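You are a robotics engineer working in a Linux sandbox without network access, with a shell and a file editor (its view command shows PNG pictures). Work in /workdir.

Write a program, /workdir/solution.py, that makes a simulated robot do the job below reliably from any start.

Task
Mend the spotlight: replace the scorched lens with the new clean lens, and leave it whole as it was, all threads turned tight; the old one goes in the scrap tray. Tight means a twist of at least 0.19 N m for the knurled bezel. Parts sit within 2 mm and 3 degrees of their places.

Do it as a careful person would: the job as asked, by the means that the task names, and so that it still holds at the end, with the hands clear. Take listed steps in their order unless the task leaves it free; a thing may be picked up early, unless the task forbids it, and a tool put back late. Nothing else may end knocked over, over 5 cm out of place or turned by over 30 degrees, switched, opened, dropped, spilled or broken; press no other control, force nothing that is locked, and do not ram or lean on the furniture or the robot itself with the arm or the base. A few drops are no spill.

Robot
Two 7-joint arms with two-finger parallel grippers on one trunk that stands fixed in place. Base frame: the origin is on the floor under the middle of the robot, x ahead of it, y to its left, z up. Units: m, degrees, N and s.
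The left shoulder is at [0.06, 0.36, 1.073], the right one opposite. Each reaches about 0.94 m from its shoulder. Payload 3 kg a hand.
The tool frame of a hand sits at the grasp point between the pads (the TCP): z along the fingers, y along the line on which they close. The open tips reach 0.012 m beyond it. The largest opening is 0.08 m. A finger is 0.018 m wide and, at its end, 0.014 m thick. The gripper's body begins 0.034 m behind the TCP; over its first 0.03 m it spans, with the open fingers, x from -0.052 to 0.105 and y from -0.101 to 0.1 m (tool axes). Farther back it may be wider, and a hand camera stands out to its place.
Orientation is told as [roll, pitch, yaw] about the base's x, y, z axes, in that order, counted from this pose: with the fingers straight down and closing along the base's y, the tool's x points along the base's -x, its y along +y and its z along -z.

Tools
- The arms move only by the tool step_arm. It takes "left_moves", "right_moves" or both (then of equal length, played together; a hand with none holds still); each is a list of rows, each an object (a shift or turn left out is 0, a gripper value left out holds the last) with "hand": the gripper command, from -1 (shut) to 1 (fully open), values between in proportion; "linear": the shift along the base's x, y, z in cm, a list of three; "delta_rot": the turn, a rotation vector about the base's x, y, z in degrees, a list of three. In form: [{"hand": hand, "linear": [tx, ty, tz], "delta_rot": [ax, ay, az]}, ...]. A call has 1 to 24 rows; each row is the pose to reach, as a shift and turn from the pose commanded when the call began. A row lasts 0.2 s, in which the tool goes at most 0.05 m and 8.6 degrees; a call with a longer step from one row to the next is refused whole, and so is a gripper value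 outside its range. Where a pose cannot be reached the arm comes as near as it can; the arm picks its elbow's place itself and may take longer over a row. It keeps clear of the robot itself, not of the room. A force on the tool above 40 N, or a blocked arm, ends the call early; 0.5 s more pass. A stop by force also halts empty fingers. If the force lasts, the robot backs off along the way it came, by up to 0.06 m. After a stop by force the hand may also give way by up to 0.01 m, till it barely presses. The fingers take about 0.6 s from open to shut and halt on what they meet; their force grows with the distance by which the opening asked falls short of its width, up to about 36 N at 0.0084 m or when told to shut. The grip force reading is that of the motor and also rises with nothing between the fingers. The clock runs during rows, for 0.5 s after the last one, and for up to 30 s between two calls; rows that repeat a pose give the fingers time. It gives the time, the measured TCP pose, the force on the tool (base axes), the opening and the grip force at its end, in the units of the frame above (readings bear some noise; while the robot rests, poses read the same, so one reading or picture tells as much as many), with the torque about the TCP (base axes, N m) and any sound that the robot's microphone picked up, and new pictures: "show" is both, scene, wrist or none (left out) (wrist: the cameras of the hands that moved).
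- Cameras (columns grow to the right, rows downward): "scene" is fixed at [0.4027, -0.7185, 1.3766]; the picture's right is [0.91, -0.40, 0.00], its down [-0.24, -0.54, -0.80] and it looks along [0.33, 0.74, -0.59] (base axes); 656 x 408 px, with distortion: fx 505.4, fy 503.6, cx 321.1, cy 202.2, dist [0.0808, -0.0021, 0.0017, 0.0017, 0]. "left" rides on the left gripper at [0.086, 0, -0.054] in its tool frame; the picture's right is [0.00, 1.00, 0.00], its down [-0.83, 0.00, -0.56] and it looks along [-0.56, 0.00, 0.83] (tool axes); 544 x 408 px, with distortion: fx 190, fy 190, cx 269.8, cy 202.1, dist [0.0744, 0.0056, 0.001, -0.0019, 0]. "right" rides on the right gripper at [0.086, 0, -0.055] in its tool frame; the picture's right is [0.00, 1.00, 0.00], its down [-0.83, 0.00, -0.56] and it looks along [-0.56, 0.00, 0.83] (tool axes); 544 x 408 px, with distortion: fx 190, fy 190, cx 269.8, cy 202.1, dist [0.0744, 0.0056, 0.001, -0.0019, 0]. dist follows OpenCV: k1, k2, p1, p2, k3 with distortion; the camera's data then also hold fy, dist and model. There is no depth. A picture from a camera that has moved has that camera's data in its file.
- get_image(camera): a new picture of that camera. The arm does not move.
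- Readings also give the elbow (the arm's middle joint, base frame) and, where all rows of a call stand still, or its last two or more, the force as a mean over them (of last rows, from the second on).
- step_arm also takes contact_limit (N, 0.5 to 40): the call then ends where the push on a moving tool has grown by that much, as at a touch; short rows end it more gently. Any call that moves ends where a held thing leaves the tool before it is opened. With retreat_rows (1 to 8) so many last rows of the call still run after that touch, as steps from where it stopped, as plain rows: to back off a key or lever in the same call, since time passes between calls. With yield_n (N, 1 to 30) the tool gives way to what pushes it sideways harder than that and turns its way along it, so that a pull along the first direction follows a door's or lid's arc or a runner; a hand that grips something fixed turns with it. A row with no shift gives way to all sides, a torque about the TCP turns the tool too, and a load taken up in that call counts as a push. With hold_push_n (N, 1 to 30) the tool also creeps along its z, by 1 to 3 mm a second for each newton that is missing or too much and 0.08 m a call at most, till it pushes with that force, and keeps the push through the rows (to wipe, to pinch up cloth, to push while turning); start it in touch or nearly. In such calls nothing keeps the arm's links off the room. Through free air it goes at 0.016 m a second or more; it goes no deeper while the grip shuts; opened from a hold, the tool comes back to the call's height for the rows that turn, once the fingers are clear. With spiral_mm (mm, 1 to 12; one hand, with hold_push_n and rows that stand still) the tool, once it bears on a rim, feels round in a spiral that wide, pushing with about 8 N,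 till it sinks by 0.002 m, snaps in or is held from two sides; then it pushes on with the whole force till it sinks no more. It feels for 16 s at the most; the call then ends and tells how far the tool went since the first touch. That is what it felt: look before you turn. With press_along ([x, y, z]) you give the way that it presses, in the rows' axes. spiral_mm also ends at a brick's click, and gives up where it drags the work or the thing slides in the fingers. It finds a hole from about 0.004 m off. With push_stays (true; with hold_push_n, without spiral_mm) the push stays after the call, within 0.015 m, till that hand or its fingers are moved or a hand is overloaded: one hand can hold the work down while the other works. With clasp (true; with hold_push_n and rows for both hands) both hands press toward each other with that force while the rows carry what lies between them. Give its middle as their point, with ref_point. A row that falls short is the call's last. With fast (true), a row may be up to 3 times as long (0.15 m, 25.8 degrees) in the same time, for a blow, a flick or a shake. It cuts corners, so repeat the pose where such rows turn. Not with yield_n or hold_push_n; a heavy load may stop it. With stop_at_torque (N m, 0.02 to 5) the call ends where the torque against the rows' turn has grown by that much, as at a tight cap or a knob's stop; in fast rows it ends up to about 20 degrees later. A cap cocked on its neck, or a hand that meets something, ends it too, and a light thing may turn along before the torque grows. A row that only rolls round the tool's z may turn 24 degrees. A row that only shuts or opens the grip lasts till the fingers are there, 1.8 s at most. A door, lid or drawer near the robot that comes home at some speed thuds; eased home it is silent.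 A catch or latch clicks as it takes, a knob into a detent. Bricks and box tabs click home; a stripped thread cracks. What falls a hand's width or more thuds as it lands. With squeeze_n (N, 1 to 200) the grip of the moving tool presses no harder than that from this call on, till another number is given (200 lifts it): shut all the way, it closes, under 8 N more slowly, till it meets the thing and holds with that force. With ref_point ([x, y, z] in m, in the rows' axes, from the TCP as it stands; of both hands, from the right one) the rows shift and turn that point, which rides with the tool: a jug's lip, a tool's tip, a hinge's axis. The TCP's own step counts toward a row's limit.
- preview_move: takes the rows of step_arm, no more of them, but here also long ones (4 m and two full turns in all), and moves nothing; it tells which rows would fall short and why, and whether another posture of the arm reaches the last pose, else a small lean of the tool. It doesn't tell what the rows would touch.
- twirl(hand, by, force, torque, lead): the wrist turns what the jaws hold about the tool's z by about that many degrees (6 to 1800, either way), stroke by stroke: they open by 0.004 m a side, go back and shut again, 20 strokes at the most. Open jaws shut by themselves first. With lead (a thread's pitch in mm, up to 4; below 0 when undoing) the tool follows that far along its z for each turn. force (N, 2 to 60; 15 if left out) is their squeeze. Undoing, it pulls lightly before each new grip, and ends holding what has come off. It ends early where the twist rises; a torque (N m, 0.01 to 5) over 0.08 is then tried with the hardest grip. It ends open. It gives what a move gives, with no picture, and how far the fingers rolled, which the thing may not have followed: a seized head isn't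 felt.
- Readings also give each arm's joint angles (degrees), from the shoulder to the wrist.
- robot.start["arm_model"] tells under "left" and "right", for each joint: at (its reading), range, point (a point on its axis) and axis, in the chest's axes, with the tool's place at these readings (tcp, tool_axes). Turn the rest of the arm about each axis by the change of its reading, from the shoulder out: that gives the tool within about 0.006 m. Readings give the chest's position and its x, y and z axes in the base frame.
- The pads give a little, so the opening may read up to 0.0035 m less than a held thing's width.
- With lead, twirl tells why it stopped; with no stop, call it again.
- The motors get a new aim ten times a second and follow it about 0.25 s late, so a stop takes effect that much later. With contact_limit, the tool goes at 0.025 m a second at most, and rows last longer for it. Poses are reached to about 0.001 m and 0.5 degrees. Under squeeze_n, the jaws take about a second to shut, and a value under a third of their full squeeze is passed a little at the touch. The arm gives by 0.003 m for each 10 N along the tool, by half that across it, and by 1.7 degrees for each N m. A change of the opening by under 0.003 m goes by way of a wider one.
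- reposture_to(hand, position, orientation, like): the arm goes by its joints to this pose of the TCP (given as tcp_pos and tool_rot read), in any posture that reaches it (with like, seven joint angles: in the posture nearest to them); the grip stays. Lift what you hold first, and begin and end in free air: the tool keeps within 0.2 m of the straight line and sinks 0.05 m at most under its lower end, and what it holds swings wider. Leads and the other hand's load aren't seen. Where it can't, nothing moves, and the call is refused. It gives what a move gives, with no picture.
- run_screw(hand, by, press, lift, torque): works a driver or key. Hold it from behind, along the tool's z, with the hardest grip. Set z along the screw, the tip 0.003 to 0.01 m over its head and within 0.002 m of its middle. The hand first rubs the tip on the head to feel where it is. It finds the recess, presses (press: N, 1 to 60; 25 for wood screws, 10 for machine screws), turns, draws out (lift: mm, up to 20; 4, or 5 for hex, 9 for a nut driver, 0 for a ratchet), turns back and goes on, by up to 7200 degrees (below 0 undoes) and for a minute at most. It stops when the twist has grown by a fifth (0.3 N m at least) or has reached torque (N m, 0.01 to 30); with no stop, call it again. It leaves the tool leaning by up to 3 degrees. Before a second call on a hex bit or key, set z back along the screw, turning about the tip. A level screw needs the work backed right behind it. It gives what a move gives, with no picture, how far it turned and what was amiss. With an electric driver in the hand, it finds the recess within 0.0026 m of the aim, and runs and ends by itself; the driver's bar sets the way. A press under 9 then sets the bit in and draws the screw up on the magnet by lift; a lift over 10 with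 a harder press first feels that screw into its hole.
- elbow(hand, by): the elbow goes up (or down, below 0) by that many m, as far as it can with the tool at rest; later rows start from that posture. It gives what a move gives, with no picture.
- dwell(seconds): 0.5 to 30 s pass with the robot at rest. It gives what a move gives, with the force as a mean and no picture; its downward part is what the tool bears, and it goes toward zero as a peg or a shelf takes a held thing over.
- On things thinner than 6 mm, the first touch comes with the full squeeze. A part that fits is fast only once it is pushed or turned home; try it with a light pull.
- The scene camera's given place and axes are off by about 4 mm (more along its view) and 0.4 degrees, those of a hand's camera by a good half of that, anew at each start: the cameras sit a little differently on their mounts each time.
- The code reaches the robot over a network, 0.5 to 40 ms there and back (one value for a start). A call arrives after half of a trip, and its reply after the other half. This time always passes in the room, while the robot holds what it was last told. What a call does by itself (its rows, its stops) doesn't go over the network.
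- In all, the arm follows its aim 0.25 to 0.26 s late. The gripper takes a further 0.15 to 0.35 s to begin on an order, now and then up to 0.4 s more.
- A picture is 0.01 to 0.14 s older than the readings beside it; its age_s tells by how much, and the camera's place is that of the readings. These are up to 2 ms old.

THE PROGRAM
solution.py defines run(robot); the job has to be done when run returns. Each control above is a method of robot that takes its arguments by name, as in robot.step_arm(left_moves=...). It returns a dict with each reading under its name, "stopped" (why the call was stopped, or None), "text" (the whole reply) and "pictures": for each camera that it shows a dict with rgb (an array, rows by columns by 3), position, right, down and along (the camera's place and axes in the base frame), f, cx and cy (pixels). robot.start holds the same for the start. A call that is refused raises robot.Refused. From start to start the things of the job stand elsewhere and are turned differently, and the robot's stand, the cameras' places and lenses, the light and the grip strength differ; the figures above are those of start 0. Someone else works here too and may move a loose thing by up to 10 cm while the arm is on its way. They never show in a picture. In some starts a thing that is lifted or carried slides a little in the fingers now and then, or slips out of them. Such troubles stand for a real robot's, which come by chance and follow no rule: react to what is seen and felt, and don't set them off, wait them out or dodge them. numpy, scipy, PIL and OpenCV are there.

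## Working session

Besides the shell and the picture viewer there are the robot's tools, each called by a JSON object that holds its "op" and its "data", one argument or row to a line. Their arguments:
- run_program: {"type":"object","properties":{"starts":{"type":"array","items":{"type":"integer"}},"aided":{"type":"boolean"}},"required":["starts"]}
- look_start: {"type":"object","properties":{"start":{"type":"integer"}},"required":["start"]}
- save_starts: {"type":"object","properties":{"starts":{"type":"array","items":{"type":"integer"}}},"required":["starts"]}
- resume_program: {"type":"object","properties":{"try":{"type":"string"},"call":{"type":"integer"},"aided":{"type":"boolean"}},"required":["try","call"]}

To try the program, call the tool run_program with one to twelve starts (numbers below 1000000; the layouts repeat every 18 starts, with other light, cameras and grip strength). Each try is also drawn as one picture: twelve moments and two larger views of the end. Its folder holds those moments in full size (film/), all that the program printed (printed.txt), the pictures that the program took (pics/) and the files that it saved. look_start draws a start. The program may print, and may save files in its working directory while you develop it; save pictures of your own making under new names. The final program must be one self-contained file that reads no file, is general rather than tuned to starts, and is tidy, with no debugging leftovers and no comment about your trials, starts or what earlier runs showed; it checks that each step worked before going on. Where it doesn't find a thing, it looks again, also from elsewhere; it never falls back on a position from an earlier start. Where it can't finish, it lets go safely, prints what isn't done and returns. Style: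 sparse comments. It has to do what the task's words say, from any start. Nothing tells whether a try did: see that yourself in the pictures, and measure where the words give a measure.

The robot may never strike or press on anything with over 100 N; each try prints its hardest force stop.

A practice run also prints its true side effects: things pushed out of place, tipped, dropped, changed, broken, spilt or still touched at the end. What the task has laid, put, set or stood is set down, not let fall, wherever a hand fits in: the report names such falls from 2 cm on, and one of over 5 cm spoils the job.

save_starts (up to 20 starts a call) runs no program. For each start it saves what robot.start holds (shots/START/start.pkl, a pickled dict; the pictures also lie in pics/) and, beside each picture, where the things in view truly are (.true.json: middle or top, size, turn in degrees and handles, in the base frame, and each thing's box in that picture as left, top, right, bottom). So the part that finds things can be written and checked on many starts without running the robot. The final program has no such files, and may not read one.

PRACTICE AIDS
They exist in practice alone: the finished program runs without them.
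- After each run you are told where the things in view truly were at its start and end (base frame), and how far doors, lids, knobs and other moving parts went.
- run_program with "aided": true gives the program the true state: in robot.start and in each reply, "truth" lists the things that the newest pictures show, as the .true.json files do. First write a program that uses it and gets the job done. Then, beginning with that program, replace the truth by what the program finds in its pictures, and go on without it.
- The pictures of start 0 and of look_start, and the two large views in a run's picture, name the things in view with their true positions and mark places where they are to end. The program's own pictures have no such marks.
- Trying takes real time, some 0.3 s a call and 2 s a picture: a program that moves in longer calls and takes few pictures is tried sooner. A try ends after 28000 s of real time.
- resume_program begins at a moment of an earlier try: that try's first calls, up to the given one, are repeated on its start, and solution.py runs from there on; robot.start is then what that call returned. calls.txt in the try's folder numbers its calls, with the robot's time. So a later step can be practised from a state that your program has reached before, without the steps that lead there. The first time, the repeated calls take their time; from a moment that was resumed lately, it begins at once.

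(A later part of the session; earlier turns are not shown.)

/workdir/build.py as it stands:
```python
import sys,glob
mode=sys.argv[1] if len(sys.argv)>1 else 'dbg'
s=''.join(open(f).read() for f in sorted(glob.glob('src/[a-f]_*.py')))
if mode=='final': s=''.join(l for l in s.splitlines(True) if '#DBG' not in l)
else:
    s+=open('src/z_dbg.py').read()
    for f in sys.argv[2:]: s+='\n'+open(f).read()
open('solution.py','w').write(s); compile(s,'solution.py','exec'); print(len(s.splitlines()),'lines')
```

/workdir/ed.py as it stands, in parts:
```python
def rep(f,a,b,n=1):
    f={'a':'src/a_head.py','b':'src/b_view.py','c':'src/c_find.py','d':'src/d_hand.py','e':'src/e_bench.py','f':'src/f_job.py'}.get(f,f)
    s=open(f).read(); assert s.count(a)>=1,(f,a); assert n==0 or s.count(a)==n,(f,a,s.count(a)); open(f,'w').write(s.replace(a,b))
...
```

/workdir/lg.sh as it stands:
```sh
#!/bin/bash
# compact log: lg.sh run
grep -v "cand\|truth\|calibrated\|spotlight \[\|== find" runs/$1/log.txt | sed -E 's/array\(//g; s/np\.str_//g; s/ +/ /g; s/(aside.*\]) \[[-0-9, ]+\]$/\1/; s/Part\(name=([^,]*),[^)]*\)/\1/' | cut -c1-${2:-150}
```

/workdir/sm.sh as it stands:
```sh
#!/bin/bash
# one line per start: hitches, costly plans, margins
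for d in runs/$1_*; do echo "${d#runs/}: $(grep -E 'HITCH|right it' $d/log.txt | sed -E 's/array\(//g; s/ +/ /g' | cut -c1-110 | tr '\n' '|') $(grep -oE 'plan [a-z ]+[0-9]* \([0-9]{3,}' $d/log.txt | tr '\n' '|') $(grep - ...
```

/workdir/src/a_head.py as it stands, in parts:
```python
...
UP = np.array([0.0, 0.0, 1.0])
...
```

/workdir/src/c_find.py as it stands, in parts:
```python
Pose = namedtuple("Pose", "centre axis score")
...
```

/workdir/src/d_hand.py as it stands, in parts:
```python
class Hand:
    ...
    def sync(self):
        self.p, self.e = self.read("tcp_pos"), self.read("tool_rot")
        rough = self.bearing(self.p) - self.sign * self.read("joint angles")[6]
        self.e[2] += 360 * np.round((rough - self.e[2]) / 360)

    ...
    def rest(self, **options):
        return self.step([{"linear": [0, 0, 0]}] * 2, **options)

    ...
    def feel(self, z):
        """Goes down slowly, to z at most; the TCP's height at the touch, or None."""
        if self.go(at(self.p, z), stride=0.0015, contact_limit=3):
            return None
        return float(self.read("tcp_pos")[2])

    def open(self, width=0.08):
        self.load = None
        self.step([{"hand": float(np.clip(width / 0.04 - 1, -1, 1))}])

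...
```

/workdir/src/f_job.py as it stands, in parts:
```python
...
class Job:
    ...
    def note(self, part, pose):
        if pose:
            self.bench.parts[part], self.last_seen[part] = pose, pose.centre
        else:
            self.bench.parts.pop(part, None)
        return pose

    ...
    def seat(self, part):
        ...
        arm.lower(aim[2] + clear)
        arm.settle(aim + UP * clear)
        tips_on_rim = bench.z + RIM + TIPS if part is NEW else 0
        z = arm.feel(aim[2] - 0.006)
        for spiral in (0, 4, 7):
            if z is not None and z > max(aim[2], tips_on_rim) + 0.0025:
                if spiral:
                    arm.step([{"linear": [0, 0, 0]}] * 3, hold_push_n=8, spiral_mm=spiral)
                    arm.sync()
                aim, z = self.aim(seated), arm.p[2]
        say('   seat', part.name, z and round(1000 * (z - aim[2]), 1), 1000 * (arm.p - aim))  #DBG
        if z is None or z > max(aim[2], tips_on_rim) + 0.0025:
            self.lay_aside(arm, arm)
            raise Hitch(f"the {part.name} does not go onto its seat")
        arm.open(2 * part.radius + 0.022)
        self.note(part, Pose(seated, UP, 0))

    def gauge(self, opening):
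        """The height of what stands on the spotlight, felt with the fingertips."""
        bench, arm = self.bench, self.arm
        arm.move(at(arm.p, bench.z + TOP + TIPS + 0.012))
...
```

```bash
cd /workdir && ./lg.sh 032_start105 200; echo; ./lg.sh 032_start113 200; awk '$1>=186 && $1<=196' runs/032_start113/moves.txt | grep -v "^ \|^==\|^HITCH" | cut -c1-260
```

```text
[26 36.5] == take the bezel off and lay it aside
[71 102.7] aside bezel 0 [ 0.695 -0.1075 0.7562] [ 0. 0. 191.6846]
[78 115.2] == put the scorched lens in the scrap tray
[78 115.2] plan scorched lens 0 (2, 'right', [ 0.765 , -0.0101, 0.8374]), [ 0. , 0. , 196.3953]))
[85 125.1] plan tray (42, 'right', [ 0.8225, -0.16 , 0.7664]), [ 0. , 22. , 114.6973]))
[92 137.5] == put the clean lens in
[92 137.5] plan clean lens 0 (44, 'left', [0.7808, 0.1109, 0.7594]), [ 0. , 0. , 50.9323]))
[101 154.2] plan clean lens 0 (174, 'left', [0.8433, 0.089 , 0.7624]), [ 0. , -12. , 10.9186]))
[118 175.8] aside clean lens 0 [0.7 0.085 0.7654] [ 0. -12. -13.2526]
[125 187.6] plan clean lens 0 (0, 'right', [0.703 , 0.085 , 0.7594]), [ 0. , 0. , -15.315]))
[141 214.7] HITCH fit_clean_lens slip clean lens [0.7546 0.003 0.8732]
[144 219.0] leads clean lens [([0.7142, 0.0616, 0.7528]), 2.53)]
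[152 231.3] inspect clean lens [0.7144 0.0629 0.7496] 7 0.75 1.0
[152 231.3] plan clean lens 0 (40, 'right', [0.7144, 0.0628, 0.7624]), [ 0. , -12. , -37.1322]))
[169 259.8] right it clean lens ()
[169 259.8] aside clean lens 0 [0.7 0.085 0.7654] [ 0. -12. -35.1886]
[179 275.3] leads clean lens [([0.6995, 0.0872, 0.7508]), 2.61)]
[185 285.4] inspect clean lens [0.6992 0.0874 0.7495] 15 0.75 1.0
[185 285.4] plan clean lens 0 (1, 'right', [0.6992, 0.0868, 0.7594]), [ 0. , 0. , 164.954]))
[201 310.1] in hand clean lens [0. 0.0019 0.3057] 1 0.53
[209 318.9] in hand clean lens [ 0. -0.0259 0.9515] 1 0.47
[211 326.9] in hand clean lens [ 0.241 -0.0281 0.7836] 2 0.5
[211 326.9] seat clean lens -1.0 [-0.7982 -0.4429 -0.9826]
[219 337.4] lens 0.0941 [-0.9496 -0.343 ] 0.53
[219 337.4] == screw the bezel on tight
[219 337.4] plan bezel 0 (1, 'right', [ 0.695 , -0.1074, 0.7562]), [ 0. , 0. , 191.6938]))
[232 358.9] in hand bezel [ 0. 0.015 -0.7711] 1 0.62
[240 369.0] seat bezel 0.6 [-0.1375 0.0704 0.5711]
[301 448.0] screwed 1087.0952994504992 0.2
[301 448.0] == see that the scorched lens is still in the tray

[23 35.1] == take the bezel off and lay it aside
[69 99.2] aside bezel 0 [0.7425 0.2075 0.7563] [ 0. 0. 57.4108]
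[76 112.8] == put the scorched lens in the scrap tray
[76 112.8] plan scorched lens 0 (2, 'left', [0.7654, 0.0897, 0.8375]), [ 0. , 0. , 49.0414]))
[85 123.0] plan tray (5, 'left', [0.6325, 0.095 , 0.7635]), [ 0. , 0. , 45.1659]))
[92 133.9] == put the clean lens in
[92 133.9] plan clean lens 0 (50, 'left', [ 0.8171, -0.0345, 0.7625]), [ 0. , -22. , -27.5171]))
[101 146.3] plan clean lens 0 (235, 'left', [ 0.7994, -0.0862, 0.7625]), [ 0. , -28. , -51.1035]))
[117 165.0] aside clean lens 1 [ 0.73 -0.025 0.7655] [ 0. -28. 20.1199]
[124 178.3] plan clean lens 0 (2, 'left', [ 0.7305, -0.0253, 0.7595]), [ 0. , 0. , -69.8839]))
[140 201.2] in hand clean lens [0. 0.0018 1.4969] 0 0.5
[150 210.7] in hand clean lens [0.0414 0.0184 1.7012] 2 0.52
[152 219.0] in hand clean lens [0. 0.0101 2.0505] 1 0.49
[152 219.0] seat clean lens -1.6 [ 0.0066 -1.1546 -1.5505]
[163 231.9] lens 0.094 [0.1853 0.3482] 0.57
[163 231.9] == screw the bezel on tight
[163 231.9] plan bezel 0 (1, 'left', [0.7433, 0.2075, 0.7563]), [ 0. , 0. , -52.5741]))
[178 251.4] in hand bezel [ 0. -0.0038 0.3857] 0 0.48
[188 262.6] in hand bezel [-0. -0.0019 0.2414] 0 0.57
[190 281.0] in hand bezel [-0. -0.0011 0.8537] 1 0.58
[190 281.0] seat bezel -0.2 [-0.3972 0.0565 -0.1537]
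[258 366.4] screwed 1078.0414155331537 0.3
[258 366.4] == see that the scorched lens is still in the tray
186 l 257.9 1   [0.7655 0.0901 0.8584] [  0.    0.3 -52.6] F [-0.3  0.3 -1.2] Mz 0.04 w 0.0585 
187 l 261.7 21  {'contact_limit': 3} [0.7652 0.0907 0.8399] [  0.    0.3 -52.6] F [ 0.7  0.1 -0.1] Mz 0.0 w 0.0585 ["stopped in row 16 (left hand): the force on the tool changed by as much as was asked; the commanded pose now lies on the row's lin"]
188 l 262.6 2  {'show': 'wrist'} [0.7652 0.0906 0.8402] [  0.    0.3 -52.6] F [ 0.  -0.2 -0.7] Mz 0.0 w 0.0585 
189 l 280.1 3  {'hold_push_n': 8, 'spiral_mm': 4} [0.765  0.0898 0.835 ] [  0.3   0.  -54.1] F [10.5  0.3  0.1] Mz 0.0 w 0.0584 ['the left tool went since the first touch: [-0.0001, 0.0001, 0.0]']
190 l 281.0 2  {'show': 'wrist'} [0.765  0.0898 0.835 ] [  0.3   0.  -54.1] F [ 9.6  0.5 -0.9] Mz 0.0 w 0.0584 
191 l 282.8 1 0.9750000000000001  [0.7651 0.0899 0.835 ] [  0.3   0.  -54.1] F [ 0.3 -0.6  0.1] Mz 0.01 w 0.0794 
192 l 283.5 1 1.0  [0.765  0.0899 0.835 ] [  0.3   0.  -54.1] F [-0.8 -0.4  0.2] Mz -0.02 w 0.0794 
193 l 284.2 1   [0.7611 0.089  0.8348] [ -0.2   0.  -54.1] F [0.3 0.3 0.2] Mz 0.01 w 0.0794 
194 l 285.7 5   [0.7607 0.0888 0.8348] [-0.2  0.2 49.4] F [ 0.4 -0.5 -0.3] Mz -0.01 w 0.0794 
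195 l 286.6 2   [0.7608 0.0891 0.8347] [-0.1  0.2 48.9] F [ 0.2 -0.4  0.8] Mz 0.0 w 0.0794 
196 l 287.4 1   [0.7614 0.0884 0.8334] [-0.1  0.2 48.9] F [-0.2 -0.1  0.3] Mz 0.0 w 0.0794 
```

```bash
cd /workdir && cat ed.py && python - <<'E'
from ed import *
rep('f','''                    arm.sync()
                aim, z = self.aim(seated), arm.p[2]
''','''                    arm.sync()
                else:
                    arm.feel(aim[2] - 0.006)
                aim, z = self.aim(seated), arm.p[2]
''')
rep('f','''        arm.open(2 * part.radius + 0.022)
        self.note(part, Pose(seated, UP, 0))
''','''        arm.open(2 * part.radius + 0.022)
        # A push leaves the commanded pose off the measured one until the hand is free.
        arm.rest()
        arm.sync()
        self.note(part, Pose(seated, UP, 0))
''')
E
python build.py dbg
```

```text
def rep(f,a,b,n=1):
    f={'a':'src/a_head.py','b':'src/b_view.py','c':'src/c_find.py','d':'src/d_hand.py','e':'src/e_bench.py','f':'src/f_job.py'}.get(f,f)
    s=open(f).read(); assert s.count(a)>=1,(f,a); assert n==0 or s.count(a)==n,(f,a,s.count(a)); open(f,'w').write(s.replace(a,b))
def between(f,a,b,new):
    f={'a':'src/a_head.py','b':'src/b_view.py','c':'src/c_find.py','d':'src/d_hand.py','e':'src/e_bench.py','f':'src/f_job.py'}.get(f,f)
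    s=open(f).read(); i=s.index(a); j=s.index(b,i) if b else len(s); open(f,'w').write(s[:i]+new+s[j:])
1227 lines
```

{"op": "run_program", "data": {
  "starts": [110,112,114,115,116,117,118,119,120,121,122,123]
}}

```text
start 110: the program ran to its end; ended at 345 s after 258 calls; force stops 0; side effects: none; picture: runs/033_start110/film.png
truly, at the start (base frame, m): clean lens middle [0.699, -0.059, 0.749], turned 51.0 degrees; knurled bezel middle [0.765, 0.09, 0.825], turned -90.0 degrees; scorched lens middle [0.765, 0.09, 0.827], turned -90.0 degrees; scrap top [0.64, 0.078, 0.744], turned -167.0 degrees; yellow plug middle [0.629, -0.202, 0.746], turned -90.0 degrees; red plug middle [0.585, -0.259, 0.746], turned -90.0 degrees; blue plug middle [0.673, -0.214, 0.746], turned -90.0 degrees; green plug middle [0.717, -0.252, 0.746], turned -90.0 degrees; scrap tray middle [0.64, 0.078, 0.752], turned -167.0 degrees; red tape gun middle [0.734, 0.356, 0.769], turned 2.0 degrees; glow paint jar middle [0.67, 0.48, 0.767], turned -90.0 degrees
truly, at the end (base frame, m): clean lens middle [0.765, 0.091, 0.827], turned 23.0 degrees; knurled bezel middle [0.765, 0.09, 0.825], turned -70.0 degrees; scorched lens middle [0.64, 0.075, 0.753], turned -80.0 degrees; scrap top [0.64, 0.078, 0.744], turned -167.0 degrees; glow paint jar middle [0.67, 0.48, 0.767], turned -90.0 degrees; red plug middle [0.585, -0.259, 0.746], turned -90.0 degrees; wall kit carton right bottom flap middle [0.63, 0.62, 0.744], turned to -0.0 degrees (shut 90.0, open 0.0); wall kit carton back bottom flap middle [0.626, 0.65, 0.751], turned to 0.0 degrees (shut 90.0, open 0.0); yellow plug middle [0.629, -0.202, 0.746], turned -90.0 degrees
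truly, parts that move: wall kit carton right bottom flap turns from 90 (shut) to 0 (open) degrees: -0 at the start, -0 to -0 on the way, -0 at the end; wall kit carton back bottom flap turns from 90 (shut) to 0 (open) degrees: 0 at the start, 0 to 0 on the way, 0 at the end
Done: the clean lens is in, the bezel is tight and the scorched lens is in the tray.

start 112: the program ran to its end; ended at 358 s after 262 calls; force stops 0; side effects: none; picture: runs/033_start112/film.png
truly, at the start (base frame, m): clean lens middle [0.878, 0.083, 0.749], turned -73.0 degrees; knurled bezel middle [0.765, -0.01, 0.825], turned -90.0 degrees; scorched lens middle [0.765, -0.01, 0.827], turned -90.0 degrees; scrap top [0.691, -0.176, 0.744], turned -96.0 degrees; red plug middle [0.585, -0.359, 0.746], turned -90.0 degrees; yellow plug middle [0.629, -0.302, 0.746], turned -90.0 degrees; blue plug middle [0.673, -0.314, 0.746], turned -90.0 degrees; scrap tray middle [0.691, -0.176, 0.752], turned -96.0 degrees; glow paint jar middle [0.67, 0.38, 0.767], turned -90.0 degrees; red tape gun middle [0.734, 0.256, 0.769], turned 2.0 degrees; green plug middle [0.717, -0.352, 0.746], turned -90.0 degrees
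truly, at the end (base frame, m): clean lens middle [0.764, -0.01, 0.827], turned -58.0 degrees; knurled bezel middle [0.765, -0.01, 0.825], turned -2.0 degrees; scorched lens middle [0.695, -0.177, 0.753], turned -81.0 degrees; scrap top [0.691, -0.176, 0.744], turned -96.0 degrees; red plug middle [0.585, -0.359, 0.746], turned -90.0 degrees; yellow plug middle [0.629, -0.302, 0.746], turned -90.0 degrees; blue plug middle [0.673, -0.314, 0.746], turned -90.0 degrees; green plug middle [0.717, -0.352, 0.746], turned -90.0 degrees
truly, parts that move: wall kit carton right bottom flap turns from 90 (shut) to 0 (open) degrees: -0 at the start, -0 to -0 on the way, -0 at the end; wall kit carton right wall turns from 90 (shut) to 0 (open) degrees: 2 at the start, 2 to 2 on the way, 2 at the end; wall kit carton back bottom flap turns from 90 (shut) to 0 (open) degrees: 0 at the start, 0 to 0 on the way, 0 at the end; wall kit carton back wall turns from 90 (shut) to 0 (open) degrees: 178 at the start, 178 to 178 on the way, 178 at the end
Done: the clean lens is in, the bezel is tight and the scorched lens is in the tray.

start 114: the program ran to its end; ended at 442 s after 280 calls; force stops 0; side effects: none; picture: runs/033_start114/film.png
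truly, at the start (base frame, m): clean lens middle [0.735, -0.131, 0.749], turned -161.0 degrees; knurled bezel middle [0.765, -0.01, 0.825], turned -90.0 degrees; scorched lens middle [0.765, -0.01, 0.827], turned -90.0 degrees; scrap top [0.669, 0.058, 0.744], turned 158.0 degrees; red plug middle [0.585, -0.359, 0.746], turned -90.0 degrees; yellow plug middle [0.629, -0.302, 0.746], turned -90.0 degrees; glow paint jar middle [0.67, 0.38, 0.767], turned -90.0 degrees; blue plug middle [0.673, -0.314, 0.746], turned -90.0 degrees; scrap tray middle [0.669, 0.058, 0.752], turned 158.0 degrees; red tape gun middle [0.734, 0.256, 0.769], turned 2.0 degrees; green plug middle [0.717, -0.352, 0.746], turned -90.0 degrees; cobweb pack middle [0.77, 0.38, 0.758], turned -2.0 degrees; wall kit carton right bottom flap middle [0.63, 0.52, 0.744], turned to -0.0 degrees (shut 90.0, open 0.0)
truly, at the end (base frame, m): clean lens middle [0.764, -0.01, 0.827], turned 128.0 degrees; knurled bezel middle [0.765, -0.01, 0.825], turned 118.0 degrees; scorched lens middle [0.67, 0.057, 0.753], turned -82.0 degrees; scrap top [0.669, 0.058, 0.744], turned 158.0 degrees; red plug middle [0.585, -0.359, 0.746], turned -90.0 degrees; wall kit carton back bottom flap middle [0.626, 0.55, 0.751], turned to 0.0 degrees (shut 90.0, open 0.0); wall kit carton right bottom flap middle [0.63, 0.52, 0.744], turned to -0.0 degrees (shut 90.0, open 0.0); glow paint jar middle [0.67, 0.38, 0.767], turned -90.0 degrees; yellow plug middle [0.629, -0.302, 0.746], turned -90.0 degrees; blue plug middle [0.673, -0.314, 0.746], turned -90.0 degrees; wall kit carton right wall middle [0.715, 0.52, 0.744], turned to 2.0 degrees (shut 90.0, open 0.0); wall kit carton back wall middle [0.715, 0.55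, 0.751], turned to 178.0 degrees (shut 90.0, open 0.0); green plug middle [0.717, -0.352, 0.746], turned -90.0 degrees
truly, parts that move: wall kit carton right bottom flap turns from 90 (shut) to 0 (open) degrees: -0 at the start, -0 to -0 on the way, -0 at the end; wall kit carton right wall turns from 90 (shut) to 0 (open) degrees: 2 at the start, 2 to 2 on the way, 2 at the end; wall kit carton back bottom flap turns from 90 (shut) to 0 (open) degrees: 0 at the start, 0 to 0 on the way, 0 at the end; wall kit carton back wall turns from 90 (shut) to 0 (open) degrees: 178 at the start, 178 to 178 on the way, 178 at the end
Done: the clean lens is in, the bezel is tight and the scorched lens is in the tray.

start 115: the program ran to its end; ended at 371 s after 255 calls; force stops 0; side effects: none; picture: runs/033_start115/film.png
truly, at the start (base frame, m): clean lens middle [0.662, 0.055, 0.749], turned 75.0 degrees; knurled bezel middle [0.765, 0.09, 0.825], turned -90.0 degrees; scorched lens middle [0.765, 0.09, 0.827], turned -90.0 degrees; scrap top [0.707, -0.058, 0.744], turned -92.0 degrees; red plug middle [0.585, -0.259, 0.746], turned -90.0 degrees; yellow plug middle [0.629, -0.202, 0.746], turned -90.0 degrees; blue plug middle [0.673, -0.214, 0.746], turned -90.0 degrees; green plug middle [0.717, -0.252, 0.746], turned -90.0 degrees; red tape gun middle [0.734, 0.356, 0.769], turned 2.0 degrees; glow paint jar middle [0.67, 0.48, 0.767], turned -90.0 degrees; scrap tray middle [0.707, -0.058, 0.752], turned -92.0 degrees; cobweb pack middle [0.77, 0.48, 0.758], turned -2.0 degrees
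truly, at the end (base frame, m): clean lens middle [0.765, 0.089, 0.827], turned 75.0 degrees; knurled bezel middle [0.765, 0.09, 0.825], turned 170.0 degrees; scorched lens middle [0.706, -0.06, 0.753], turned -91.0 degrees; scrap top [0.707, -0.058, 0.744], turned -92.0 degrees; red plug middle [0.585, -0.259, 0.746], turned -90.0 degrees; yellow plug middle [0.629, -0.202, 0.746], turned -90.0 degrees
truly, parts that move: wall kit carton right wall turns from 90 (shut) to 0 (open) degrees: 2 at the start, 2 to 2 on the way, 2 at the end; wall kit carton right bottom flap turns from 90 (shut) to 0 (open) degrees: -0 at the start, -0 to -0 on the way, -0 at the end
Done: the clean lens is in, the bezel is tight and the scorched lens is in the tray.

start 116: the program ran to its end; ended at 298 s after 214 calls; force stops 0; side effects: none; picture: runs/033_start116/film.png
truly, at the start (base frame, m): clean lens middle [0.712, 0.087, 0.749], turned -4.0 degrees; knurled bezel middle [0.765, -0.01, 0.825], turned -90.0 degrees; scorched lens middle [0.765, -0.01, 0.827], turned -90.0 degrees; scrap top [0.653, -0.132, 0.744], turned -86.0 degrees; yellow plug middle [0.629, -0.302, 0.746], turned -90.0 degrees; blue plug middle [0.673, -0.314, 0.746], turned -90.0 degrees; red plug middle [0.585, -0.359, 0.746], turned -90.0 degrees; green plug middle [0.717, -0.352, 0.746], turned -90.0 degrees; scrap tray middle [0.653, -0.132, 0.752], turned -86.0 degrees; red tape gun middle [0.734, 0.256, 0.769], turned 2.0 degrees; glow paint jar middle [0.67, 0.38, 0.767], turned -90.0 degrees
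truly, at the end (base frame, m): clean lens middle [0.765, -0.01, 0.827], turned -4.0 degrees; knurled bezel middle [0.765, -0.01, 0.825], turned -99.0 degrees; scorched lens middle [0.655, -0.132, 0.753], turned -65.0 degrees; scrap top [0.653, -0.132, 0.744], turned -86.0 degrees; red plug middle [0.585, -0.359, 0.746], turned -90.0 degrees; wall kit carton back bottom flap middle [0.626, 0.55, 0.751], turned to 0.0 degrees (shut 90.0, open 0.0); wall kit carton right bottom flap middle [0.63, 0.52, 0.744], turned to -0.0 degrees (shut 90.0, open 0.0); glow paint jar middle [0.67, 0.38, 0.767], turned -90.0 degrees; yellow plug middle [0.629, -0.302, 0.746], turned -90.0 degrees; blue plug middle [0.673, -0.314, 0.746], turned -90.0 degrees; wall kit carton right wall middle [0.715, 0.52, 0.744], turned to 2.0 degrees (shut 90.0, open 0.0); wall kit carton back wall middle [0.715, 0.55, 0.751], turned to 178.0 degrees (shut 90.0, open 0.0); green plug middle [0.717, -0.352, 0.746], turned -90.0 degrees
truly, parts that move: wall kit carton right bottom flap turns from 90 (shut) to 0 (open) degrees: -0 at the start, -0 to -0 on the way, -0 at the end; wall kit carton right wall turns from 90 (shut) to 0 (open) degrees: 2 at the start, 2 to 2 on the way, 2 at the end; wall kit carton back bottom flap turns from 90 (shut) to 0 (open) degrees: 0 at the start, 0 to 0 on the way, 0 at the end; wall kit carton back wall turns from 90 (shut) to 0 (open) degrees: 178 at the start, 178 to 178 on the way, 178 at the end; wall kit carton right top flap turns from 90 (shut) to 0 (open) degrees: -0 at the start, -0 to -0 on the way, -0 at the end
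Done: the clean lens is in, the bezel is tight and the scorched lens is in the tray.

start 117: the program ran to its end; ended at 328 s after 240 calls; force stops 0; side effects: none; picture: runs/033_start117/film.png
truly, at the start (base frame, m): clean lens middle [0.583, -0.069, 0.749], turned 173.0 degrees; knurled bezel middle [0.765, -0.11, 0.825], turned -90.0 degrees; scorched lens middle [0.765, -0.11, 0.827], turned -90.0 degrees; scrap top [0.625, -0.186, 0.744], turned -76.0 degrees; glow paint jar middle [0.67, 0.28, 0.767], turned -90.0 degrees; red plug middle [0.585, -0.459, 0.746], turned -90.0 degrees; red tape gun middle [0.734, 0.156, 0.769], turned 2.0 degrees; yellow plug middle [0.629, -0.402, 0.746], turned -90.0 degrees; scrap tray middle [0.625, -0.186, 0.752], turned -76.0 degrees; blue plug middle [0.673, -0.414, 0.746], turned -90.0 degrees; green plug middle [0.717, -0.452, 0.746], turned -90.0 degrees; cobweb pack middle [0.77, 0.28, 0.758], turned -2.0 degrees
truly, at the end (base frame, m): clean lens middle [0.766, -0.11, 0.827], turned 173.0 degrees; knurled bezel middle [0.765, -0.11, 0.825], turned -3.0 degrees; scorched lens middle [0.623, -0.185, 0.753], turned -92.0 degrees; scrap top [0.625, -0.186, 0.744], turned -76.0 degrees; red plug middle [0.585, -0.459, 0.746], turned -90.0 degrees; wall kit carton back bottom flap middle [0.626, 0.45, 0.751], turned to 0.0 degrees (shut 90.0, open 0.0); yellow plug middle [0.629, -0.402, 0.746], turned -90.0 degrees; wall kit carton right bottom flap middle [0.63, 0.42, 0.744], turned to -0.0 degrees (shut 90.0, open 0.0); blue plug middle [0.673, -0.414, 0.746], turned -90.0 degrees; wall kit carton front bottom flap middle [0.626, 0.6, 0.742], turned to 0.0 degrees (shut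 90.0, open 0.0); wall kit carton left bottom flap middle [0.63, 0.63, 0.748], turned to 0.0 degrees (shut 90.0, open 0.0); glow paint jar middle [0.67, 0.28, 0.767], turned -90.0 degrees; wall kit carton back wall middle [0.715, 0.45, 0.751], turned to 178.0 degrees (shut 90.0, open 0.0); green plug middle [0.717, -0.452, 0.746], turned -90.0 degrees; wall kit carton right wall middle [0.715, 0.42, 0.744], turned to 2.0 degrees (shut 90.0, open 0.0)
truly, parts that move: wall kit carton right bottom flap turns from 90 (shut) to 0 (open) degrees: -0 at the start, -0 to -0 on the way, -0 at the end; wall kit carton right wall turns from 90 (shut) to 0 (open) degrees: 2 at the start, 2 to 2 on the way, 2 at the end; wall kit carton back bottom flap turns from 90 (shut) to 0 (open) degrees: 0 at the start, 0 to 0 on the way, 0 at the end; wall kit carton back wall turns from 90 (shut) to 0 (open) degrees: 178 at the start, 178 to 178 on the way, 178 at the end; wall kit carton front bottom flap turns from 90 (shut) to 0 (open) degrees: 0 at the start, 0 to 0 on the way, 0 at the end; wall kit carton left bottom flap turns from 90 (shut) to 0 (open) degrees: 0 at the start, 0 to 0 on the way, 0 at the end
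Done: the clean lens is in, the bezel is tight and the scorched lens is in the tray.

start 118: the program ran to its end; ended at 338 s after 236 calls; force stops 0; side effects: none; picture: runs/033_start118/film.png
truly, at the start (base frame, m): clean lens middle [0.775, 0.097, 0.749], turned 23.0 degrees; knurled bezel middle [0.765, -0.01, 0.825], turned -90.0 degrees; scorched lens middle [0.765, -0.01, 0.827], turned -90.0 degrees; scrap top [0.639, 0.035, 0.744], turned -166.0 degrees; yellow plug middle [0.629, -0.302, 0.746], turned -90.0 degrees; glow paint jar middle [0.67, 0.38, 0.767], turned -90.0 degrees; blue plug middle [0.673, -0.314, 0.746], turned -90.0 degrees; green plug middle [0.717, -0.352, 0.746], turned -90.0 degrees; red plug middle [0.585, -0.359, 0.746], turned -90.0 degrees; scrap tray middle [0.639, 0.035, 0.752], turned -166.0 degrees; red tape gun middle [0.734, 0.256, 0.769], turned 2.0 degrees; wall kit carton right bottom flap middle [0.63, 0.52, 0.744], turned to -0.0 degrees (shut 90.0, open 0.0); wall kit carton back bottom flap middle [0.626, 0.55, 0.751], turned to 0.0 degrees (shut 90.0, open 0.0)
truly, at the end (base frame, m): clean lens middle [0.765, -0.009, 0.827], turned 5.0 degrees; knurled bezel middle [0.765, -0.01, 0.825], turned -78.0 degrees; scorched lens middle [0.634, 0.032, 0.753], turned -58.0 degrees; scrap top [0.639, 0.035, 0.744], turned -166.0 degrees; red plug middle [0.585, -0.359, 0.746], turned -90.0 degrees; yellow plug middle [0.629, -0.302, 0.746], turned -90.0 degrees; blue plug middle [0.673, -0.314, 0.746], turned -90.0 degrees; wall kit carton back wall middle [0.715, 0.55, 0.751], turned to 178.0 degrees (shut 90.0, open 0.0); green plug middle [0.717, -0.352, 0.746], turned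 -90.0 degrees
truly, parts that move: wall kit carton right bottom flap turns from 90 (shut) to 0 (open) degrees: -0 at the start, -0 to -0 on the way, -0 at the end; wall kit carton back bottom flap turns from 90 (shut) to 0 (open) degrees: 0 at the start, 0 to 0 on the way, 0 at the end; wall kit carton right wall turns from 90 (shut) to 0 (open) degrees: 2 at the start, 2 to 2 on the way, 2 at the end; wall kit carton back wall turns from 90 (shut) to 0 (open) degrees: 178 at the start, 178 to 178 on the way, 178 at the end; wall kit carton right top flap turns from 90 (shut) to 0 (open) degrees: -0 at the start, -0 to -0 on the way, -0 at the end; wall kit carton front bottom flap turns from 90 (shut) to 0 (open) degrees: 0 at the start, 0 to 0 on the way, 0 at the end
Done: the clean lens is in, the bezel is tight and the scorched lens is in the tray.

start 119: the program ran to its end; ended at 353 s after 249 calls; force stops 0; side effects: none; picture: runs/033_start119/film.png
truly, at the start (base frame, m): clean lens middle [0.633, 0.155, 0.749], turned -176.0 degrees; knurled bezel middle [0.765, 0.09, 0.825], turned -90.0 degrees; scorched lens middle [0.765, 0.09, 0.827], turned -90.0 degrees; scrap top [0.64, 0.0, 0.744], turned -104.0 degrees; yellow plug middle [0.629, -0.202, 0.746], turned -90.0 degrees; blue plug middle [0.673, -0.214, 0.746], turned -90.0 degrees; red plug middle [0.585, -0.259, 0.746], turned -90.0 degrees; scrap tray middle [0.64, 0.0, 0.752], turned -104.0 degrees; green plug middle [0.717, -0.252, 0.746], turned -90.0 degrees; glow paint jar middle [0.67, 0.48, 0.767], turned -90.0 degrees; red tape gun middle [0.734, 0.356, 0.769], turned 2.0 degrees
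truly, at the end (base frame, m): clean lens middle [0.765, 0.09, 0.827], turned -175.0 degrees; knurled bezel middle [0.765, 0.09, 0.825], turned 32.0 degrees; scorched lens middle [0.64, 0.001, 0.753], turned -98.0 degrees; scrap top [0.64, 0.0, 0.744], turned -104.0 degrees; red plug middle [0.585, -0.259, 0.746], turned -90.0 degrees; yellow plug middle [0.629, -0.202, 0.746], turned -90.0 degrees; red tape gun middle [0.734, 0.356, 0.769], turned 2.0 degrees
truly, parts that move: wall kit carton right bottom flap turns from 90 (shut) to 0 (open) degrees: -0 at the start, -0 to -0 on the way, -0 at the end; wall kit carton right top flap turns from 90 (shut) to 0 (open) degrees: -0 at the start, -0 to -0 on the way, -0 at the end; wall kit carton right wall turns from 90 (shut) to 0 (open) degrees: 2 at the start, 2 to 2 on the way, 2 at the end; wall kit carton back top flap turns from 90 (shut) to 0 (open) degrees: 0 at the start, 0 to 0 on the way, 0 at the end; wall kit carton back wall turns from 90 (shut) to 0 (open) degrees: 178 at the start, 178 to 178 on the way, 178 at the end
Done: the clean lens is in, the bezel is tight and the scorched lens is in the tray.

start 120: the program ran to its end; ended at 296 s after 211 calls; force stops 0; side effects: none; picture: runs/033_start120/film.png
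truly, at the start (base frame, m): clean lens middle [0.803, 0.22, 0.749], turned -17.0 degrees; knurled bezel middle [0.765, 0.09, 0.825], turned -90.0 degrees; scorched lens middle [0.765, 0.09, 0.827], turned -90.0 degrees; scrap top [0.651, -0.044, 0.744], turned -81.0 degrees; yellow plug middle [0.629, -0.202, 0.746], turned -90.0 degrees; blue plug middle [0.673, -0.214, 0.746], turned -90.0 degrees; red plug middle [0.585, -0.259, 0.746], turned -90.0 degrees; green plug middle [0.717, -0.252, 0.746], turned -90.0 degrees; scrap tray middle [0.651, -0.044, 0.752], turned -81.0 degrees; glow paint jar middle [0.67, 0.48, 0.767], turned -90.0 degrees; red tape gun middle [0.734, 0.356, 0.769], turned 2.0 degrees; cobweb pack middle [0.77, 0.48, 0.758], turned -2.0 degrees
truly, at the end (base frame, m): clean lens middle [0.764, 0.09, 0.827], turned -17.0 degrees; knurled bezel middle [0.765, 0.09, 0.825], turned -52.0 degrees; scorched lens middle [0.652, -0.042, 0.753], turned -93.0 degrees; scrap top [0.651, -0.044, 0.744], turned -81.0 degrees; red plug middle [0.585, -0.259, 0.746], turned -90.0 degrees; yellow plug middle [0.629, -0.202, 0.746], turned -90.0 degrees; red tape gun middle [0.734, 0.356, 0.769], turned 2.0 degrees
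truly, parts that move: wall kit carton right bottom flap turns from 90 (shut) to 0 (open) degrees: -0 at the start, -0 to -0 on the way, -0 at the end; wall kit carton right top flap turns from 90 (shut) to 0 (open) degrees: -0 at the start, -0 to -0 on the way, -0 at the end; wall kit carton right wall turns from 90 (shut) to 0 (open) degrees: 2 at the start, 2 to 2 on the way, 2 at the end; wall kit carton back top flap turns from 90 (shut) to 0 (open) degrees: 0 at the start, 0 to 0 on the way, 0 at the end; wall kit carton back wall turns from 90 (shut) to 0 (open) degrees: 178 at the start, 178 to 178 on the way, 178 at the end
Done: the clean lens is in, the bezel is tight and the scorched lens is in the tray.

start 121: the program ran to its end; ended at 433 s after 299 calls; force stops 0; side effects: none; picture: runs/033_start121/film.png
truly, at the start (base frame, m): clean lens middle [0.754, 0.23, 0.749], turned 88.0 degrees; knurled bezel middle [0.815, 0.09, 0.825], turned -90.0 degrees; scorched lens middle [0.815, 0.09, 0.827], turned -90.0 degrees; scrap top [0.723, -0.058, 0.744], turned -84.0 degrees; red plug middle [0.635, -0.259, 0.746], turned -90.0 degrees; yellow plug middle [0.679, -0.202, 0.746], turned -90.0 degrees; blue plug middle [0.723, -0.214, 0.746], turned -90.0 degrees; scrap tray middle [0.723, -0.058, 0.752], turned -84.0 degrees; green plug middle [0.767, -0.252, 0.746], turned -90.0 degrees
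truly, at the end (base frame, m): clean lens middle [0.814, 0.09, 0.827], turned 88.0 degrees; knurled bezel middle [0.815, 0.09, 0.825], turned 56.0 degrees; scorched lens middle [0.723, -0.056, 0.753], turned -93.0 degrees; scrap top [0.723, -0.058, 0.744], turned -84.0 degrees; red plug middle [0.635, -0.259, 0.746], turned -90.0 degrees
truly, parts that move: wall kit carton right top flap turns from 90 (shut) to 0 (open) degrees: -0 at the start, -0 to -0 on the way, -0 at the end; wall kit carton right wall turns from 90 (shut) to 0 (open) degrees: 2 at the start, 2 to 2 on the way, 2 at the end; wall kit carton back top flap turns from 90 (shut) to 0 (open) degrees: 0 at the start, 0 to 0 on the way, 0 at the end; wall kit carton back wall turns from 90 (shut) to 0 (open) degrees: 178 at the start, 178 to 178 on the way, 178 at the end; wall kit carton right bottom flap turns from 90 (shut) to 0 (open) degrees: -0 at the start, -0 to -0 on the way, -0 at the end
Done: the clean lens is in, the bezel is tight and the scorched lens is in the tray.

start 122: the program ran to its end; ended at 299 s after 224 calls; force stops 0; side effects: none; picture: runs/033_start122/film.png
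truly, at the start (base frame, m): clean lens middle [0.676, 0.088, 0.749], turned 172.0 degrees; knurled bezel middle [0.765, -0.01, 0.825], turned -90.0 degrees; scorched lens middle [0.765, -0.01, 0.827], turned -90.0 degrees; scrap top [0.635, -0.12, 0.744], turned -51.0 degrees; yellow plug middle [0.629, -0.302, 0.746], turned -90.0 degrees; red plug middle [0.585, -0.359, 0.746], turned -90.0 degrees; scrap tray middle [0.635, -0.12, 0.752], turned -51.0 degrees; blue plug middle [0.673, -0.314, 0.746], turned -90.0 degrees; green plug middle [0.717, -0.352, 0.746], turned -90.0 degrees; red tape gun middle [0.734, 0.256, 0.769], turned 2.0 degrees; glow paint jar middle [0.67, 0.38, 0.767], turned -90.0 degrees
truly, at the end (base frame, m): clean lens middle [0.765, -0.01, 0.827], turned 173.0 degrees; knurled bezel middle [0.765, -0.01, 0.825], turned -28.0 degrees; scorched lens middle [0.637, -0.118, 0.753], turned -124.0 degrees; scrap top [0.635, -0.12, 0.744], turned -51.0 degrees; red plug middle [0.585, -0.359, 0.746], turned -90.0 degrees; wall kit carton back bottom flap middle [0.626, 0.55, 0.751], turned to 0.0 degrees (shut 90.0, open 0.0); wall kit carton right bottom flap middle [0.63, 0.52, 0.744], turned to -0.0 degrees (shut 90.0, open 0.0); glow paint jar middle [0.67, 0.38, 0.767], turned -90.0 degrees; yellow plug middle [0.629, -0.302, 0.746], turned -90.0 degrees; blue plug middle [0.673, -0.314, 0.746], turned -90.0 degrees; wall kit carton right wall middle [0.715, 0.52, 0.744], turned to 2.0 degrees (shut 90.0, open 0.0); wall kit carton back wall middle [0.715, 0.55, 0.751], turned to 178.0 degrees (shut 90.0, open 0.0); green plug middle [0.717, -0.352, 0.746], turned -90.0 degrees
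truly, parts that move: wall kit carton right bottom flap turns from 90 (shut) to 0 (open) degrees: -0 at the start, -0 to -0 on the way, -0 at the end; wall kit carton right wall turns from 90 (shut) to 0 (open) degrees: 2 at the start, 2 to 2 on the way, 2 at the end; wall kit carton back bottom flap turns from 90 (shut) to 0 (open) degrees: 0 at the start, 0 to 0 on the way, 0 at the end; wall kit carton back wall turns from 90 (shut) to 0 (open) degrees: 178 at the start, 178 to 178 on the way, 178 at the end
Done: the clean lens is in, the bezel is tight and the scorched lens is in the tray.

start 123: the program ran to its end; ended at 372 s after 260 calls; force stops 0; side effects: none; picture: runs/033_start123/film.png
truly, at the start (base frame, m): clean lens middle [0.78, 0.11, 0.749], turned -83.0 degrees; knurled bezel middle [0.765, -0.01, 0.825], turned -90.0 degrees; scorched lens middle [0.765, -0.01, 0.827], turned -90.0 degrees; scrap top [0.816, -0.16, 0.744], turned -102.0 degrees; yellow plug middle [0.629, -0.302, 0.746], turned -90.0 degrees; red plug middle [0.585, -0.359, 0.746], turned -90.0 degrees; blue plug middle [0.673, -0.314, 0.746], turned -90.0 degrees; red tape gun middle [0.734, 0.256, 0.769], turned 2.0 degrees; glow paint jar middle [0.67, 0.38, 0.767], turned -90.0 degrees; green plug middle [0.717, -0.352, 0.746], turned -90.0 degrees; cobweb pack middle [0.77, 0.38, 0.758], turned -2.0 degrees; scrap tray middle [0.816, -0.16, 0.752], turned -102.0 degrees; wall kit carton right bottom flap middle [0.63, 0.52, 0.744], turned to -0.0 degrees (shut 90.0, open 0.0)
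truly, at the end (base frame, m): clean lens middle [0.765, -0.011, 0.827], turned -147.0 degrees; knurled bezel middle [0.765, -0.01, 0.825], turned 26.0 degrees; scorched lens middle [0.817, -0.159, 0.753], turned 18.0 degrees; scrap top [0.816, -0.16, 0.744], turned -102.0 degrees; red plug middle [0.585, -0.359, 0.746], turned -90.0 degrees; yellow plug middle [0.629, -0.302, 0.746], turned -90.0 degrees; blue plug middle [0.673, -0.314, 0.746], turned -90.0 degrees; green plug middle [0.717, -0.352, 0.746], turned -90.0 degrees
truly, parts that move: wall kit carton right bottom flap turns from 90 (shut) to 0 (open) degrees: -0 at the start, -0 to -0 on the way, -0 at the end; wall kit carton right wall turns from 90 (shut) to 0 (open) degrees: 2 at the start, 2 to 2 on the way, 2 at the end; wall kit carton back bottom flap turns from 90 (shut) to 0 (open) degrees: 0 at the start, 0 to 0 on the way, 0 at the end; wall kit carton back wall turns from 90 (shut) to 0 (open) degrees: 178 at the start, 178 to 178 on the way, 178 at the end; wall kit carton right top flap turns from 90 (shut) to 0 (open) degrees: -0 at the start, -0 to -0 on the way, -0 at the end; wall kit carton back top flap turns from 90 (shut) to 0 (open) degrees: 0 at the start, 0 to 0 on the way, 0 at the end
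Done: the clean lens is in, the bezel is tight and the scorched lens is in the tray.
```

```bash
cd /workdir && ./sm.sh 033; grep -H "spiral_mm" runs/033_*/moves.txt | cut -c1-300 | sed 's/runs.//'; mkdir -p keep/src_v5 && cp src/*.py keep/src_v5/
```

```text
033_start110: [130 182.3] HITCH fit_clean_lens Hitch('the clean lens has slid in the fingers')|  lens 0.0942 screwed 1083 0.2 
033_start112:   lens 0.0944 screwed 1084 0.1 
033_start114: [111 176.4] HITCH fit_clean_lens slip clean lens [ 0.6899 -0.2188 0.7845]|[174 287.0] HITCH fit_bezel Hitch('the right arm fell short')|  lens 0.0938 screwed 1084 0.2 
033_start115: [65 96.1] HITCH remove_bezel slip bezel [0.7485 0.1792 0.8559]|[83 126.5] right it bezel ()|  lens 0.094 screwed 1082 0.1 
033_start116:   lens 0.0937 screwed 1083 -0.1 
033_start117:   lens 0.094 screwed 1081 0.0 
033_start118:   lens 0.0942 screwed 1082 0.0 
033_start119: [67 98.1] HITCH remove_bezel slip bezel [0.7674 0.2102 0.7865]|  lens 0.0939 screwed 1083 -0.1 
033_start120:   lens 0.0942 screwed 1082 0.0 
033_start121: [72 104.8] HITCH remove_bezel slip bezel [0.7565 0.0938 0.874 ]|[97 154.8] right it bezel ()|  lens 0.0939 screwed 1091 -0.3 
033_start122:   lens 0.094 screwed 1081 -0.2 
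033_start123:   lens 0.0943 screwed 1087 0.0 
033_start112/moves.txt:154 r 224.2 3  {'hold_push_n': 8, 'spiral_mm': 4} [ 0.7647 -0.0102  0.8375] [ 0.4 -0.9  7.9] F [1.3 0.9 0. ] Mz -0.02 w 0.0409 ['the right tool went since the first touch: [-0.0003, -0.0007, 0.0003]', 'stopped in row 3 (right hand): it sank and bears again, or is held fro
033_start114/moves.txt:109 r 169.7 3  {'hold_push_n': 8, 'spiral_mm': 4} [ 0.7651 -0.0087  0.8371] [ 0.1  0.2 99.1] F [0.2 0.  0.5] Mz -0.02 w 0.0407 ['the right tool went since the first touch: [-0.0004, 0.0009, -0.0048]', 'stopped in row 3 (right hand): it sank and bears again, or is held fro
033_start114/moves.txt:168 r 280.6 3  {'hold_push_n': 8, 'spiral_mm': 4} [ 0.7641 -0.0132  0.8316] [ 0.3 -0.3 73.8] F [23.3  9.7 -0.6] Mz -0.05 w 0.0565 ['the right tool went since the first touch: [-0.0011, -0.0034, -0.0018]']
033_start117/moves.txt:132 r 187.1 3  {'hold_push_n': 8, 'spiral_mm': 4} [ 0.7649 -0.1095  0.8373] [  0.3  -0.3 135.4] F [-0.7 -0.1  2.1] Mz 0.01 w 0.0408 ['the right tool went since the first touch: [-0.0008, -0.0005, -0.0054]', 'stopped in row 3 (right hand): it sank and bears again, or is he
033_start119/moves.txt:145 l 216.7 3  {'hold_push_n': 8, 'spiral_mm': 4} [0.7661 0.0898 0.8375] [ 0.2  0.4 30.2] F [-0.6  1.   2.4] Mz 0.02 w 0.0407 ['the left tool went since the first touch: [0.0008, 0.0, -0.0047]', 'stopped in row 3 (left hand): it sank and bears again, or is held from two s
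033_start123/moves.txt:155 r 237.6 3  {'hold_push_n': 8, 'spiral_mm': 4} [ 0.7653 -0.0107  0.837 ] [  0.7  -0.9 -13.7] F [0.9 0.8 1.1] Mz 0.02 w 0.0408 ['the right tool went since the first touch: [0.0014, -0.0005, -0.006]', 'stopped in row 3 (right hand): it sank and bears again, or is held fr
```

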